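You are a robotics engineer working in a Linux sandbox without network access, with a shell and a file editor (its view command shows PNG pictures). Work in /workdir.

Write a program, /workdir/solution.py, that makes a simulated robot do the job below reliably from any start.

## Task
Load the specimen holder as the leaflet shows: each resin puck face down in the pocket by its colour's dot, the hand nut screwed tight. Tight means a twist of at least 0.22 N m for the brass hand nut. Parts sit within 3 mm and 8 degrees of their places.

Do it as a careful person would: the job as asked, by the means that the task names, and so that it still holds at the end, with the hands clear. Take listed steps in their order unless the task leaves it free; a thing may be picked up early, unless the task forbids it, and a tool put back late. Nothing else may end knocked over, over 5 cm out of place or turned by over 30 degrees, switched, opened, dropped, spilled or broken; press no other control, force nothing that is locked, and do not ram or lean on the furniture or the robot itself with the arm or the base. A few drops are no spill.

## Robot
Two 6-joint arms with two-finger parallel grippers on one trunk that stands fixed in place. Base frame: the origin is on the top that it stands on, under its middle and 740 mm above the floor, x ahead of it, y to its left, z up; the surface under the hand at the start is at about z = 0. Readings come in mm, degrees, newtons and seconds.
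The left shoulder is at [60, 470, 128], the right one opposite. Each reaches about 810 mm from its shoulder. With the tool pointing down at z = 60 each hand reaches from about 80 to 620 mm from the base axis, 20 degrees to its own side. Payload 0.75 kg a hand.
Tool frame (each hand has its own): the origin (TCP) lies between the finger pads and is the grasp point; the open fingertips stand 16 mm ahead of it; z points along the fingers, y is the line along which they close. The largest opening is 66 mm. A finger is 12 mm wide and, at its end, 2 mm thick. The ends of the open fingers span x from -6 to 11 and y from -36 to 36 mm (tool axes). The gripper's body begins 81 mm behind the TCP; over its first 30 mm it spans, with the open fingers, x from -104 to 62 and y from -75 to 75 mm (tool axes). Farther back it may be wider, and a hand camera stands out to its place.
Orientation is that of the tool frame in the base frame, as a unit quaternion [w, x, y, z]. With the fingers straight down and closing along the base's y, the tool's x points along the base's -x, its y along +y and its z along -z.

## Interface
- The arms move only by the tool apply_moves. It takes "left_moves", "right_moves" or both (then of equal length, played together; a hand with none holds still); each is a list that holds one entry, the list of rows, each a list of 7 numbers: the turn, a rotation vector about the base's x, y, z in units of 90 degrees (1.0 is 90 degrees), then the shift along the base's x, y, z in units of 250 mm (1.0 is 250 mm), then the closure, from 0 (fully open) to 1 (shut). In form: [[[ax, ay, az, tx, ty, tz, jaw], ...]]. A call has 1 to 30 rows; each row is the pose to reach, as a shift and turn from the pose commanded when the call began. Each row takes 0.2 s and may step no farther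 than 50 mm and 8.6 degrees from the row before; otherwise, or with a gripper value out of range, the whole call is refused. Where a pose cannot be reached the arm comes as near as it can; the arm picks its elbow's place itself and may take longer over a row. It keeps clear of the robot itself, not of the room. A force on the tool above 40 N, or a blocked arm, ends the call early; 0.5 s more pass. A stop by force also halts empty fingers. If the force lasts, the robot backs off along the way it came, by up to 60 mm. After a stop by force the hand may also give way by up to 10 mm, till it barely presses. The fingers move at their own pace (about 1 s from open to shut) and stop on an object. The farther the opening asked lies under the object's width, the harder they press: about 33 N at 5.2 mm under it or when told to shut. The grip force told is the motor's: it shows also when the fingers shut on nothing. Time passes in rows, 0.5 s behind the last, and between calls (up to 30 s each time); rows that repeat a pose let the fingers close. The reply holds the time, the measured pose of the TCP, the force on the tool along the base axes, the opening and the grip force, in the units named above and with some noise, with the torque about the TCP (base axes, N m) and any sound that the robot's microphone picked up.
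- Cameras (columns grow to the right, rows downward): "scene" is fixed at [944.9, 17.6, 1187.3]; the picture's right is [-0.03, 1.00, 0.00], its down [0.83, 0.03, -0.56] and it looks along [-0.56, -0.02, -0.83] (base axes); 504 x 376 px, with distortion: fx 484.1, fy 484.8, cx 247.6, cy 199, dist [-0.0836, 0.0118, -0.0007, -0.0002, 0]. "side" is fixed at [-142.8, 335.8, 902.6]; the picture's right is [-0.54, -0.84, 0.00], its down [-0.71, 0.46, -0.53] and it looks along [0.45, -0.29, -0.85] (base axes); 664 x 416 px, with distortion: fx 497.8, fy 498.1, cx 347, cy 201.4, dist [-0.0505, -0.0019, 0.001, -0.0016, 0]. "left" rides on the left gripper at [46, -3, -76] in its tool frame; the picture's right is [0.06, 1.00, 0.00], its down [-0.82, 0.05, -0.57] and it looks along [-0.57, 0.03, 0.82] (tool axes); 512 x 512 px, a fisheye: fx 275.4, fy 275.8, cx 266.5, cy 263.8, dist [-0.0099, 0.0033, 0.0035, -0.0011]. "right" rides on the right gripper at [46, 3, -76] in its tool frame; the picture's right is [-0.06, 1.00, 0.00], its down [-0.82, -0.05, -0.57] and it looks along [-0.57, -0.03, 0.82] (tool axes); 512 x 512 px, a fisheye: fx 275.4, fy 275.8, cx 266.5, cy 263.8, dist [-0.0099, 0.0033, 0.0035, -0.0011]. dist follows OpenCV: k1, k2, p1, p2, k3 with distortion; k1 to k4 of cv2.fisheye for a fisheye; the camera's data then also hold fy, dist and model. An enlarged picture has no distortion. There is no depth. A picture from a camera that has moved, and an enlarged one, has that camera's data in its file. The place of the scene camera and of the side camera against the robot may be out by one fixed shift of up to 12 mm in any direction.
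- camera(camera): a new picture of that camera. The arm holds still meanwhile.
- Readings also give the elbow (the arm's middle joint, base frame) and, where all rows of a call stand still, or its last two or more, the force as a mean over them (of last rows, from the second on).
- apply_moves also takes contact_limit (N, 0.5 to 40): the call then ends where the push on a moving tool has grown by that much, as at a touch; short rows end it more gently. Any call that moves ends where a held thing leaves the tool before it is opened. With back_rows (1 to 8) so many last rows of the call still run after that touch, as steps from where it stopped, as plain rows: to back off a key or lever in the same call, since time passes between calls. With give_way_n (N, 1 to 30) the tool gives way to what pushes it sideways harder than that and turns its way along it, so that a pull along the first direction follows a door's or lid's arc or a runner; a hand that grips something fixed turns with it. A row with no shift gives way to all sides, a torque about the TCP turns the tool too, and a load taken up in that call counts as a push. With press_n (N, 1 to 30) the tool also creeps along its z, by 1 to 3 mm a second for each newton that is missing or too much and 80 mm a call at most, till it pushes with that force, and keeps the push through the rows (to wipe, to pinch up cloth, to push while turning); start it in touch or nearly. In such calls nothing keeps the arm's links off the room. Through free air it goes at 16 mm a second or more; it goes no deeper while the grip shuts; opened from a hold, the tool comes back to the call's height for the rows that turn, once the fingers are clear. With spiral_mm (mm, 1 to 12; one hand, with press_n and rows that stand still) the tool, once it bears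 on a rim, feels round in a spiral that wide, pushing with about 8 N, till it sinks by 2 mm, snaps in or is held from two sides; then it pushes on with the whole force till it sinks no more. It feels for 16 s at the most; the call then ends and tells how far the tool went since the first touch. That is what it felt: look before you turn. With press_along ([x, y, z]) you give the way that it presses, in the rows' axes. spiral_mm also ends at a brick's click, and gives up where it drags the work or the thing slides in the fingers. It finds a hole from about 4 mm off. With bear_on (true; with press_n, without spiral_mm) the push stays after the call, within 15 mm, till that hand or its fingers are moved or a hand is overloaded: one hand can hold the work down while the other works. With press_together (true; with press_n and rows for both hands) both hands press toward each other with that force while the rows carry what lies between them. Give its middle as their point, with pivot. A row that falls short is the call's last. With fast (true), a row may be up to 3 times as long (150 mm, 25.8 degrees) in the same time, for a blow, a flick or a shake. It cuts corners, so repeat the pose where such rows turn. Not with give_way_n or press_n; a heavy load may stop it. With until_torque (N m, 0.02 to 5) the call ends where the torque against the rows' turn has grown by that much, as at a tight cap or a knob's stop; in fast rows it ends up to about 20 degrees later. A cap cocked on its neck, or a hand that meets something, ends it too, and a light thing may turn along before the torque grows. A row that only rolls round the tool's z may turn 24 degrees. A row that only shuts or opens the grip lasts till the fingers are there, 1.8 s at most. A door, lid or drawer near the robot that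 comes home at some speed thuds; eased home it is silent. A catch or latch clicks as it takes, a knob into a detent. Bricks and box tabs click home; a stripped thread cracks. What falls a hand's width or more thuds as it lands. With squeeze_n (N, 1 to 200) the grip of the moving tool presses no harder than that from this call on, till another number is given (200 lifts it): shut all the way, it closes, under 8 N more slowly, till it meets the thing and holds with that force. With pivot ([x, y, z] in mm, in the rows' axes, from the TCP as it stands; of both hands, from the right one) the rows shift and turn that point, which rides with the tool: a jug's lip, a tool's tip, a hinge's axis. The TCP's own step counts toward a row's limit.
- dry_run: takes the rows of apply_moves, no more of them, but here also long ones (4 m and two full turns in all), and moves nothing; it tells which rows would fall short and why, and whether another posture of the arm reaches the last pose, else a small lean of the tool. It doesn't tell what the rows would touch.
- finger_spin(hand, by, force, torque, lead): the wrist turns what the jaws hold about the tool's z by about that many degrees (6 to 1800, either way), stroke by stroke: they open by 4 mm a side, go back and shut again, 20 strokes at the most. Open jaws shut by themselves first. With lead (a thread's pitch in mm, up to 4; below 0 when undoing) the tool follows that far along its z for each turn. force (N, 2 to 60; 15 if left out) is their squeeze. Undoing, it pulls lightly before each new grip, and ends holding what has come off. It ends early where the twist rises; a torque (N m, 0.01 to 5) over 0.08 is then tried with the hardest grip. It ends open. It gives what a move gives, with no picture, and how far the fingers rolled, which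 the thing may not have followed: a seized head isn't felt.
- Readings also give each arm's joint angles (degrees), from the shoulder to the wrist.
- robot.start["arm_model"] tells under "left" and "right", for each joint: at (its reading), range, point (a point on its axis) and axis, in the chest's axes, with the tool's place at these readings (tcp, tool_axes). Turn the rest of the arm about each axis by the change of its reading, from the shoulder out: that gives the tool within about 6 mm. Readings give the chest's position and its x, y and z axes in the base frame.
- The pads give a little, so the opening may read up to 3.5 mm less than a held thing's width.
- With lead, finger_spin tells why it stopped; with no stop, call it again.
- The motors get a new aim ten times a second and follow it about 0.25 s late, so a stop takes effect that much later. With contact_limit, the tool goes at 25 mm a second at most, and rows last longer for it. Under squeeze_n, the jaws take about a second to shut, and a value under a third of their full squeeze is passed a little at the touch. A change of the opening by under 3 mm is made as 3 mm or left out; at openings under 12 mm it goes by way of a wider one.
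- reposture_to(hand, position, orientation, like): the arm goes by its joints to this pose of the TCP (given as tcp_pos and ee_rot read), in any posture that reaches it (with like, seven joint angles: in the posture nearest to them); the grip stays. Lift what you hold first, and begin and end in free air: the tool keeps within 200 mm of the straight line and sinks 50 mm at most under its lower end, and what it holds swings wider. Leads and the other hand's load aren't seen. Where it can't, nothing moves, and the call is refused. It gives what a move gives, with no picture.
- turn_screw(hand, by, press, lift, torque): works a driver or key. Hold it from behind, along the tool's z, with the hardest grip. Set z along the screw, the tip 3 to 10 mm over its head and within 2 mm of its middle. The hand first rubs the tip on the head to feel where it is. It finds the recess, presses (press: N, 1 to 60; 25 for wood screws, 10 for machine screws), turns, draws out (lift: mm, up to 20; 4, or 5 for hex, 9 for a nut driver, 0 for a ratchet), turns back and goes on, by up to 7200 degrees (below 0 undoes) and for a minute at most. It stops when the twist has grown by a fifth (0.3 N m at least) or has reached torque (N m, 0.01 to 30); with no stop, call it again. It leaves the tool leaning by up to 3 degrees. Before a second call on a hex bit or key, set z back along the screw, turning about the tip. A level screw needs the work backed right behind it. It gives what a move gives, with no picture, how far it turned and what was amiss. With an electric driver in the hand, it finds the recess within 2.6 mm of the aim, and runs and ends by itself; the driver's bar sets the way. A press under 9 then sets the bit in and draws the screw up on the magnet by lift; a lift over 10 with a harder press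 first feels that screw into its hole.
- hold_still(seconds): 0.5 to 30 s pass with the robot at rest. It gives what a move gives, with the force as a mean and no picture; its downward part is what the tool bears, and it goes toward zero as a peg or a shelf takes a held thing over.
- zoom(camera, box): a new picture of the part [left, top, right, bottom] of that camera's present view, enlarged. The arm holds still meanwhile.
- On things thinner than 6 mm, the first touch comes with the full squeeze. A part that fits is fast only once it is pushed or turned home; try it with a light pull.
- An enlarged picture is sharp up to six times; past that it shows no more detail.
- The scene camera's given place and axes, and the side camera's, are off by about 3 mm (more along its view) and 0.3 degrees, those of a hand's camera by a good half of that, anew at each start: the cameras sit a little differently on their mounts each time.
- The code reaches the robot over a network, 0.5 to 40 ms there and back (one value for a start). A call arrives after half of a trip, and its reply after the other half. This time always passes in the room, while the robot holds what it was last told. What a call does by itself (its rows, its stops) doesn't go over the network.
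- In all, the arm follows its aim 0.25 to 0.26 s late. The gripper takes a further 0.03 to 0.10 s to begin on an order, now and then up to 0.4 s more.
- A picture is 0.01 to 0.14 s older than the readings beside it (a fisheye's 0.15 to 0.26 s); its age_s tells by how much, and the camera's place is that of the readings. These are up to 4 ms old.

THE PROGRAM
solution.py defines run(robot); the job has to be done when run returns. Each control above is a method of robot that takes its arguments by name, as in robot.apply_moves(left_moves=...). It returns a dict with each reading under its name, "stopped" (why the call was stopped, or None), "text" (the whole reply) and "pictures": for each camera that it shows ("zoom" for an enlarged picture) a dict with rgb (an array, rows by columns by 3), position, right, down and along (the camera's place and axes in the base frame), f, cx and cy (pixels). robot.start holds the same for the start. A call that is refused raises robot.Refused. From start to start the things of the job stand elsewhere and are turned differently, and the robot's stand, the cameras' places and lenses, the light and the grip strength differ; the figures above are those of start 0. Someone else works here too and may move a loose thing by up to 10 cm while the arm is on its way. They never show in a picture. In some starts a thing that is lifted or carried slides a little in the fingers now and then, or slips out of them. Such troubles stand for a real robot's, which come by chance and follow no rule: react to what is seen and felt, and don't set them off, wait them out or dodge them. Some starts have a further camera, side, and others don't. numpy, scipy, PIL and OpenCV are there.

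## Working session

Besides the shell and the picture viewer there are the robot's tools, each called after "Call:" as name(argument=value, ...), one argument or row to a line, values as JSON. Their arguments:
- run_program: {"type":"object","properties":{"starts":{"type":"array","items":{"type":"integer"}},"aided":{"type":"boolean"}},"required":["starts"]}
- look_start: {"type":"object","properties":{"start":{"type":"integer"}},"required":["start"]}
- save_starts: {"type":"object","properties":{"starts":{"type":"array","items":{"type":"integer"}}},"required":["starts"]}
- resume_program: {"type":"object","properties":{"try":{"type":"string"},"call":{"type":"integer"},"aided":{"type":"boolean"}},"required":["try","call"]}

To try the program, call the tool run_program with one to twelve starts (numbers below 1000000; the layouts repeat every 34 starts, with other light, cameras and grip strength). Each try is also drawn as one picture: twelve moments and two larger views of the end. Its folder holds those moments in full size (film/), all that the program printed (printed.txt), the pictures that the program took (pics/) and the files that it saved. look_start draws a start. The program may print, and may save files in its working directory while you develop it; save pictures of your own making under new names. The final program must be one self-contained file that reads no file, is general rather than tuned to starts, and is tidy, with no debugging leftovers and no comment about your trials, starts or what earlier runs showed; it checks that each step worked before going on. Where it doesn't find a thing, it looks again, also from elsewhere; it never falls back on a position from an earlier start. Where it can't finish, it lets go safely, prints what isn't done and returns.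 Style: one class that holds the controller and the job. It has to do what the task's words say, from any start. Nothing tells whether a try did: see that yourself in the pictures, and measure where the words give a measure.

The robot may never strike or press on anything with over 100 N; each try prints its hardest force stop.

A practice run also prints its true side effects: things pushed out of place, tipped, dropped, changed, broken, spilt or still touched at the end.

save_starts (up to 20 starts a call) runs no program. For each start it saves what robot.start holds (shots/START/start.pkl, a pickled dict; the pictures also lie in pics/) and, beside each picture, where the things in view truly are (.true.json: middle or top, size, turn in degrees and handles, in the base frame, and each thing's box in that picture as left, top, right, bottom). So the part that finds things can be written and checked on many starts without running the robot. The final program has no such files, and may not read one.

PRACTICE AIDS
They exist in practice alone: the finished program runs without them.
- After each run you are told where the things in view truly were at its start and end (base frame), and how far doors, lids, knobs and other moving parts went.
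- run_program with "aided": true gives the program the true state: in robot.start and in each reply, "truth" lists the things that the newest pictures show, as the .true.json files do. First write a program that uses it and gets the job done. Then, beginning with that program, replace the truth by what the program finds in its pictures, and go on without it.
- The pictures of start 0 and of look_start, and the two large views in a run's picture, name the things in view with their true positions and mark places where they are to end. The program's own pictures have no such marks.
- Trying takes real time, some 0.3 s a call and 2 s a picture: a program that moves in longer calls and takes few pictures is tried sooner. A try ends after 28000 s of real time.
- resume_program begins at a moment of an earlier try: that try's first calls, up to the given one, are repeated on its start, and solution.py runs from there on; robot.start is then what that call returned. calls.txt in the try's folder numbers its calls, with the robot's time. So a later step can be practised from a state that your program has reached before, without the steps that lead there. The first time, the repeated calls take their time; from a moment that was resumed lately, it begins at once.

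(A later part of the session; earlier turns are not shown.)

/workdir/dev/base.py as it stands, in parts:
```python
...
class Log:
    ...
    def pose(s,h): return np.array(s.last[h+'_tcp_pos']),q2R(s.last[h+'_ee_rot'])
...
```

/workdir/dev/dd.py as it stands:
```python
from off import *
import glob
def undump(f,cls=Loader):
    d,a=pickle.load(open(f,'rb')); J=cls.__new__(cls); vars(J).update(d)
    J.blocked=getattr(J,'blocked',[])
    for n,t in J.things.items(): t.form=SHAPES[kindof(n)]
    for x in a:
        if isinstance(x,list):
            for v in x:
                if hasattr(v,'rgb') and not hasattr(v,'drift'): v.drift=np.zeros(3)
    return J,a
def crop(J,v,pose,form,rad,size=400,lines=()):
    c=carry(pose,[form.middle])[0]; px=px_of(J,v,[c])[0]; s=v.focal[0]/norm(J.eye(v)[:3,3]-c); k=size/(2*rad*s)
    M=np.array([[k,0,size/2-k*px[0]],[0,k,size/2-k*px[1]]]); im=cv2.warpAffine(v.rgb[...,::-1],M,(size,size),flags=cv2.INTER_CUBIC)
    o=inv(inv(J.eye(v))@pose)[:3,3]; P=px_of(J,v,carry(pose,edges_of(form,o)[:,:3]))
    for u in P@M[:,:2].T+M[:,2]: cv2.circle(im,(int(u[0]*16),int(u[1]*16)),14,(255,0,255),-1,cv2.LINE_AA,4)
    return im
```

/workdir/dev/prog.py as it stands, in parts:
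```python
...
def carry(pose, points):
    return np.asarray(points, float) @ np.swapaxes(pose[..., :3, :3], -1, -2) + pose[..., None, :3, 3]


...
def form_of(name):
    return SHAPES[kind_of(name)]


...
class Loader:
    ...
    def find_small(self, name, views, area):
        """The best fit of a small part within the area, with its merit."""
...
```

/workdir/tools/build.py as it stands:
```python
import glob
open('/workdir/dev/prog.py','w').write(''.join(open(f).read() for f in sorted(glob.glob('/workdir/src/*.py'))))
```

```bash
cd /workdir; cat src/a_geometry.py src/c_pictures.py
```

```text
"""Load the specimen holder: pocket disc, six pucks, three pins, pressure plate, hand nut.

The hand cameras first survey the bench, which also calibrates both arms against the large
parts. Each part is then looked at closely, stood upright if need be, gripped, measured in the
fingers, lowered into its place and checked. Lengths are in mm and angles in degrees; poses are
4 x 4 matrices in the base frame, and twists are (x, y, z, turn x, turn y, turn z).
"""
from collections import Counter
from contextlib import suppress
from functools import lru_cache
from itertools import product, starmap
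from types import SimpleNamespace as Record

import cv2
import numpy as np
from numpy.linalg import inv, norm
from scipy.ndimage import gaussian_filter1d
from scipy.optimize import least_squares, linear_sum_assignment
from scipy.spatial import ConvexHull
from scipy.spatial.transform import Rotation


# ------------------------------------------------------------------ poses

def shift(x=0.0, y=0.0, z=0.0):
    x, y, z = np.broadcast_arrays(x, y, z)
    pose = np.tile(np.eye(4), x.shape + (1, 1))
    pose[..., :3, 3] = np.stack([x, y, z], -1)
    return pose


def turn(axis, degrees):
    angle = np.radians(degrees)
    i, j = {"x": (1, 2), "y": (2, 0), "z": (0, 1)}[axis]
    pose = np.tile(np.eye(4), np.shape(angle) + (1, 1))
    pose[..., i, i] = pose[..., j, j] = np.cos(angle)
    pose[..., j, i] = np.sin(angle)
    pose[..., i, j] = -np.sin(angle)
    return pose


def pose_of(rotation, position):
    pose = shift(*position)
    pose[:3, :3] = rotation.as_matrix()
    return pose


def from_twist(twist):
    return pose_of(Rotation.from_rotvec(np.radians(twist[3:])), twist[:3])


def to_twist(pose):
    return np.concatenate([pose[..., :3, 3], Rotation.from_matrix(pose[..., :3, :3]).as_rotvec(degrees=True)], -1)


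def twisted(pose, twist, middle):
    """The pose after a twist in its own axes about the given point."""
    return pose @ shift(*middle) @ from_twist(twist) @ shift(*-middle)


def carry(pose, points):
    return np.asarray(points, float) @ np.swapaxes(pose[..., :3, :3], -1, -2) + pose[..., None, :3, 3]


def unit(vectors):
    return vectors / (norm(vectors, axis=-1, keepdims=True) + 1e-12)


def across(direction):
    """Two unit vectors across a direction, and one along it."""
    along = unit(direction)
    first = unit(np.cross(along, np.eye(3)[np.argmin(abs(along))]))
    return np.array([first, np.cross(along, first), along])


def polar(radius, degrees):
    return radius * np.stack([np.cos(np.radians(degrees)), np.sin(np.radians(degrees))], -1)


def bearing(vector):
    return np.degrees(np.arctan2(vector[..., 1], vector[..., 0]))


def wrap(degrees, period=360.0):
    return (degrees + period / 2) % period - period / 2


def ramp(value, low, high):
    return np.clip((value - low) / (high - low), 0, 1)


def deadened(vector, width):
    """The vector, faded out where it is shorter than about the width."""
    return vector * ramp(norm(vector), 0.6 * width, 1.4 * width)


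def shares(count):
    """So many shares of a way, from just after its start to its end."""
    return np.arange(1, count + 1) / count


def eased(share):
    return share * share * (3 - 2 * share)


def yaw_of(pose):
    return np.degrees(np.arctan2(pose[..., 1, 0] - pose[..., 0, 1], pose[..., 0, 0] + pose[..., 1, 1]))


def tilt_of(pose):
    return np.degrees(np.arccos(np.clip(pose[..., 2, 2], -1, 1)))


def lean_of(tool):
    return 180 - tilt_of(tool)


def levelled(pose, z):
    return shift(*pose[:2, 3], z) @ turn("z", yaw_of(pose))


def spun_like(pose, other):
    """The pose, turned about its own z to be as like the other as it can."""
    return pose @ turn("z", yaw_of(inv(pose) @ other))


# ------------------------------------------------------------------ the arms

HANDS = ("left", "right")
SIDE = {"left": 1, "right": -1}
OTHER = {"left": "right", "right": "left"}
SHOULDER = {hand: np.array([60.0, 470.0 * side, 128.0]) for hand, side in SIDE.items()}
UPPER_ARM, ELBOW_OFFSET, FOREARM, WRIST_TO_TCP = 300.0, 60.0, 300.0, 200.0
DOWN = turn("y", 180)
FULL_OPENING = 66.0

# Sections of a finger in the tool frame: z, least x, most x, inner face, outer face.
FINGER = np.array([[16, 0, 10, -1.3, 1], [0, -6, 12, 0, 8], [-38, -21, 20, 4, 24],
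                   [-52, -27, 28, 5.5, 26], [-74, -27, 30, 6.5, 28]], float)

# The gripper's rail, its wrist and the two camera housings, as ranges of x, y and z.
HAND_BOXES = np.array([[[-20, 30], [-76, 76], [-99, -74]], [[-38, 36], [-36, 36], [-230, -100]],
                       [[-113, -62], [-25, 25], [-137, -96]], [[43, 63], [-10, 10], [-96, -76]]], float)


def forward(hand, joints):
    """Tool pose for the joint angles (base, shoulder, elbow, forearm roll, wrist, tool roll)."""
    q = np.moveaxis(joints, -1, 0)
    return (shift(*SHOULDER[hand]) @ turn("z", q[0]) @ turn("y", q[1])
            @ shift(ELBOW_OFFSET, 0, UPPER_ARM) @ turn("y", q[2]) @ shift(z=FOREARM)
            @ turn("z", q[3]) @ turn("y", q[4]) @ turn("z", q[5]) @ shift(z=WRIST_TO_TCP))


def inverse(hand, pose):
    """Elbow-up joint angles for tool poses; beyond its reach the arm comes out stretched."""
    wrist = pose[..., :3, 3] - WRIST_TO_TCP * pose[..., :3, 2] - SHOULDER[hand]
    upper, offset = np.hypot(UPPER_ARM, ELBOW_OFFSET), np.arctan2(ELBOW_OFFSET, UPPER_ARM)
    cosine = ((wrist ** 2).sum(-1) - upper ** 2 - FOREARM ** 2) / (2 * upper * FOREARM)
    bend = np.arccos(np.clip(cosine, -1, 1))
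    slope = (np.arctan2(norm(wrist[..., :2], axis=-1), wrist[..., 2])
             - np.arctan2(FOREARM * np.sin(bend), upper + FOREARM * np.cos(bend)))
    base, shoulder, elbow = bearing(wrist), np.degrees(slope - offset), np.degrees(bend + offset)
    rest = turn("y", -shoulder - elbow) @ turn("z", -base) @ pose
    roll = np.degrees(np.arctan2(rest[..., 2, 1], -rest[..., 2, 0]))
    return np.stack([base, shoulder, elbow, bearing(rest[..., :3, 2]), tilt_of(rest), roll], -1)


def friction_lag(joints):
    """How far each joint stays from its command while its angle grows, and while it shrinks."""
    upper, fore = np.radians(joints[..., 1]), np.radians(joints[..., 1] + joints[..., 2])
    lever = UPPER_ARM * np.sin(upper) + ELBOW_OFFSET * np.cos(upper) + FOREARM * np.sin(fore)
    lag = np.tile([[-0.15, 0.1, 0.03, -0.28, -0.27, -0.22], [0.15, 0, 0.95, 0.28, 0.22, 0.22]],
                  lever.shape + (1, 1))
    lag[..., 1, 1] = np.maximum(0.0045 * lever - 0.25, 0.4)
    return lag


def strain(hand, joints):
    """The cost of a posture: it grows toward the arm's limits and is infinite beyond them."""
    base, shoulder, elbow, forearm, wrist, roll = np.moveaxis(joints, -1, 0)
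    nearness = np.stack([ramp(SIDE[hand] * base, -66, -75), ramp(shoulder, 55, 66), ramp(elbow, 62, 31),
                         ramp(elbow, 140, 160), ramp(abs(forearm), 70, 140), ramp(wrist, 35, 15),
                         ramp(wrist, 108, 122), ramp(abs(roll), 140, 168)])
    return np.where(nearness.max(0) < 1, 5 * (nearness ** 3).sum(0) + abs(roll) / 200, np.inf)


def finger_points(opening, side, heights=FINGER[:, 0]):
    sections = np.transpose([np.interp(np.negative(heights), -FINGER[:, 0], column) for column in FINGER.T])
    return np.array([[x, side * (opening / 2 + y), z] for z, x0, x1, inner, outer in sections
                     for x in (x0, (x0 + x1) / 2, x1) for y in (inner, outer)])


@lru_cache
def hand_points(opening):
    """Points all over a gripper, in the tool frame."""
    heights = (16, 12, 7, 2, -4, -12, -21, -31, -42, -54, -66)
    boxes = [np.stack(np.meshgrid(*[np.linspace(low, high, int((high - low) / 26) + 2) for low, high in box]), -1)
             for box in HAND_BOXES]
    return np.vstack([finger_points(opening, side, heights) for side in (-1, 1)]
                     + [box.reshape(-1, 3) for box in boxes])


# ------------------------------------------------------------------ pictures

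def lens_of(picture):
    return Record(focal=np.array([picture["f"], picture.get("fy", picture["f"])]),
                  centre=np.array([picture["cx"], picture["cy"]]),
                  fisheye=np.r_[picture["dist"][::-1], 1] if picture.get("model") == "fisheye" else None)


def to_pixels(view, points):
    """Pixels of points given in the camera's frame."""
    if view.fisheye is None:
        flat = points[..., :2] / np.maximum(points[..., 2:], 1e-3)
    else:
        radius = np.hypot(points[..., 0], points[..., 1]) + 1e-9
        angle = np.arctan2(radius, points[..., 2])
        flat = points[..., :2] * (angle * np.polyval(view.fisheye, angle ** 2) / radius)[..., None]
    return flat * view.focal + view.centre


def to_rays(view, pixels):
    """Unit rays of pixels, in the camera's frame."""
    flat = (pixels - view.centre) / view.focal
    if view.fisheye is None:
        return unit(np.concatenate([flat, np.ones_like(flat[..., :1])], -1))
    angle = radius = norm(flat, axis=-1, keepdims=True)
    for _ in range(3):
        angle = radius / np.polyval(view.fisheye, angle ** 2)
    return np.concatenate([unit(flat) * np.sin(angle), np.cos(angle)], -1)


def sample(image, pixels):
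    """The image's values at any array of pixels, zero outside of it."""
    flat = np.float32(np.clip(pixels, -9, 9999)).reshape(-1, 2)
    padded = np.vstack([flat, np.zeros((1024 - len(flat) % 1024, 2), np.float32)])
    values = cv2.remap(image, padded.reshape(-1, 1024, 2), None, cv2.INTER_LINEAR)
    return values.reshape(len(padded), -1)[:len(flat)].reshape(pixels.shape[:-1] + image.shape[2:])


TONE_AXES = np.float32([[1 / 3, 1 / 3, 1 / 3], [1, -1, 0], [0.5, 0.5, -1]])


def tone_of(rgb):
    """Log brightness, red against green and yellow against blue."""
    return np.log(np.float32(rgb) + 25) @ TONE_AXES.T


# Each colour's hue in the plane of the two colour tones, and how strong it is at the least.
HUES = {"red": (28, 0.25), "yellow": (79, 0.35), "green": (173, 0.12), "blue": (-120, 0.22), "brass": (74, 0.27)}
COLOURS = ("red", "yellow", "green", "blue", "black", "white")


def likeness(tone, colour):
    """How well tones, taken against the table's, suit a colour: from 0 to 1."""
    if colour in HUES:
        hue, least = HUES[colour]
        along, across = tone[..., 1:] @ polar(1, hue), tone[..., 1:] @ polar(1, hue + 90)
        return ramp(along, least, 1.6 * least) * np.exp(-0.5 * (across / (0.05 + 0.12 * abs(along))) ** 2)
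    grey = np.exp(-0.5 * (norm(np.maximum(tone[..., 1:], -0.4 * tone[..., 1:]), axis=-1) / 0.1) ** 2)
    return grey * (ramp(tone[..., 0], -0.55, -1.0) if colour == "black" else ramp(tone[..., 0], -0.3, 0.25))


def clear_pixels(view, opening):
    """Mask of the picture without the fingers, the gripper's body and the dark corners."""
    height, width = view.rgb.shape[:2]
    grid = np.stack(np.meshgrid(np.arange(0.5, width, 2), np.arange(0.5, height, 2)), -1)
    rays = to_rays(view, grid)
    clear = (rays[..., 2] > 0.5) & (rays[..., 1] < 0.68)
    rays = rays @ view.mount[:3, :3].T
    for side in (-1, 1):
        faces = ConvexHull(finger_points(opening, side)).equations
        slope = rays @ faces[:, :3].T
        crossing = (1.5 - faces[:, 3] - faces[:, :3] @ view.mount[:3, 3]) / (slope + 1e-12)
        enter = np.where(slope < 0, crossing, 0).max(-1)
        clear &= enter > np.where(slope > 0, crossing, np.inf).min(-1)
    clear = cv2.resize(np.uint8(clear), (width, height), interpolation=cv2.INTER_NEAREST)
    return 255 * cv2.erode(clear, np.ones((5, 5), np.uint8), borderValue=0)


def is_clear(view, pixels):
    return sample(view.clear, pixels) > 250


def project_edges(view, pose, edges):
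    """Pixels and picture normals of edges, for a thing's pose in the camera's frame."""
    points = carry(pose, edges[:, :3])
    pixels = to_pixels(view, points)
    along = unit(to_pixels(view, points + 0.2 * edges[:, 3:] @ pose[:3, :3].T) - pixels)
    return pixels, along[:, ::-1] * [1, -1]


def probe(view, pixels, normals, reach):
    """Offset to the likeliest edge within reach along each normal, and that edge's strength."""
    width = max(0.9, reach / 7)
    count = int(2 * reach / width) + 4
    offsets = np.arange(-count, count + 1) * width / 2
    line = pixels[:, None] + offsets[:, None] * normals[:, None]
    aside = 1.5 * width * normals[:, None, ::-1] * [1, -1]
    profile = sum(np.float32(sample(view.rgb, line + k * aside)) for k in (-1, 0, 1)) / 3 + 25
    profile = profile / profile.mean(1, keepdims=True) @ TONE_AXES.T
    strength = 5 * norm(gaussian_filter1d(profile, 2, axis=1, order=1, mode="nearest"), axis=2)
    left, middle, right = strength[:, :-2], strength[:, 1:-1], strength[:, 2:]
    peaks = middle * ((middle >= left) & (middle > right) & (abs(offsets[1:-1]) <= reach))
    best = np.argmax(peaks * np.exp(-2 * (offsets[1:-1] / reach) ** 2), axis=1)
    at = np.arange(len(best)), best
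    fine = (left[at] - right[at]) / np.minimum(left[at] - 2 * middle[at] + right[at], -1e-9)
    return offsets[1:-1][best] + np.clip(fine, -1, 1) * width / 4, peaks[at]


def pixel_slopes(view, pose, points, normals, middle):
    """How far the points move along their normals for a twist of the thing about its middle."""
    seen = carry(pose, points)
    pixels = to_pixels(view, seen)
    push = np.column_stack([((to_pixels(view, seen + 0.01 * pose[:3, k]) - pixels) * normals).sum(1)
                            for k in range(3)]) / 0.01
    return np.hstack([push, np.radians(np.cross(points - middle, push))])


def line_field(tone, clear):
    """Each pixel's edge direction as a doubled angle, with a length that saturates."""
    dx, dy = (cv2.Sobel(tone, cv2.CV_32F, k, 1 - k, scale=1 / 8) for k in (1, 0))
    field = np.dstack([(dx * dx - dy * dy).sum(2), 2 * (dx * dy).sum(2)])
    size = np.sqrt(norm(field, axis=2, keepdims=True)) + 1e-6
    inner = cv2.erode(np.uint8(clear), np.ones((3, 3), np.uint8))
    return field / (size * (size + 0.025)) * inner[..., None]


def stencil(edges, yaw, cell):
    """Level edges, turned by yaw, as a sparse line field."""
    rotation = turn("z", yaw)[:2, :2]
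    places = np.rint(edges[:, :2] @ rotation.T / cell).astype(int)
    half = int(norm(edges[:, :2], axis=1).max() / cell) + 2
    image = np.zeros((2 * half + 1, 2 * half + 1, 2), np.float32)
    np.add.at(image, (places[:, 1] + half, places[:, 0] + half), -polar(1, 2 * (bearing(edges[:, 3:]) + yaw)))
    return image / len(edges)


def level_grid(low, high, z, cell):
    """Points of a level rectangle; columns run along x and rows along y."""
    x, y = np.meshgrid(np.arange(low[0], high[0], cell), np.arange(low[1], high[1], cell))
    return np.dstack([x, y, np.full_like(x, z)]).astype(float)


def blob_map(image, radius):
    """By how much each spot of about this radius stands out above all that lies around it."""
    image = cv2.GaussianBlur(image, (0, 0), 0.35 * radius)
    half = int(radius + 4)
    ring = cv2.circle(np.zeros((2 * half + 1,) * 2, np.float32), (half, half), half, 1)
    mean, square = (cv2.filter2D(image ** power, -1, ring / ring.sum()) for power in (1, 2))
    return image - mean - 0.7 * np.sqrt(np.maximum(square - mean ** 2, 0))


def peaks_of(score, count, apart):
    """Row and column of the highest peaks that lie at least so many cells apart."""
    score, found = np.float32(score), []
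    for _ in range(count):
        row, column = np.unravel_index(np.argmax(score), score.shape)
        found.append((row, column))
        score = cv2.circle(score.copy(), (int(column), int(row)), int(apart), -1e9, -1)
    return found
```

```bash
cd /workdir/dev; cat > t29.py <<'EOF'
from dd import *
for f in ('0447','0449','0452'):
    J,(name,views,area)=undump('../runs/024_start92/st/%s_exam.pkl'%f)
    c=area.mean(0)
    for r in (25,40):
        t=time.time(); x=J.find_small(name,views,c+np.array([[-r],[r]])); print(f,r,'m%.2f q%.2f'%(x.merit,x.quality),carry(x.pose,[form_of(name).middle])[0],x.pose[:3,2],'%.1fs'%(time.time()-t))
ims=[crop(J,v,x.pose,form_of(name),40,300) for v in views]
cv2.imwrite('../v/m.png',np.hstack(ims))
EOF
timeout 300 python3 t29.py
```

```text
0447 25 m0.40 q0.40 [496.21 281.13   7.66] [ 0.99  0.15 -0.03] 2.9s
0447 40 m0.92 q0.92 [500.35 281.79   6.36] [ 1.    0.05 -0.  ] 0.6s
0449 25 m0.55 q0.62 [494.32 281.37   6.71] [-1.   -0.05 -0.  ] 2.7s
0449 40 m0.92 q0.92 [499.52 281.63   6.67] [ 1.    0.05 -0.  ] 0.8s
0452 25 m0.57 q0.57 [493.51 281.07   6.4 ] [1.   0.05 0.  ] 2.5s
0452 40 m0.92 q0.92 [499.64 281.37   6.56] [ 1.    0.05 -0.  ] 1.1s
```

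```bash
cd /workdir; python3 tools/build.py; cp dev/prog.py solution.py; python3 -c "import ast;ast.parse(open('solution.py').read())"; grep -n "open(\|pickle\|truth\|INJECT" solution.py; wc -l solution.py; md5sum solution.py; cp solution.py v/solution_clean1.py
```

```text
1816 solution.py
3c1b482aa44cc9e6a492e39fd8d36729  solution.py
```

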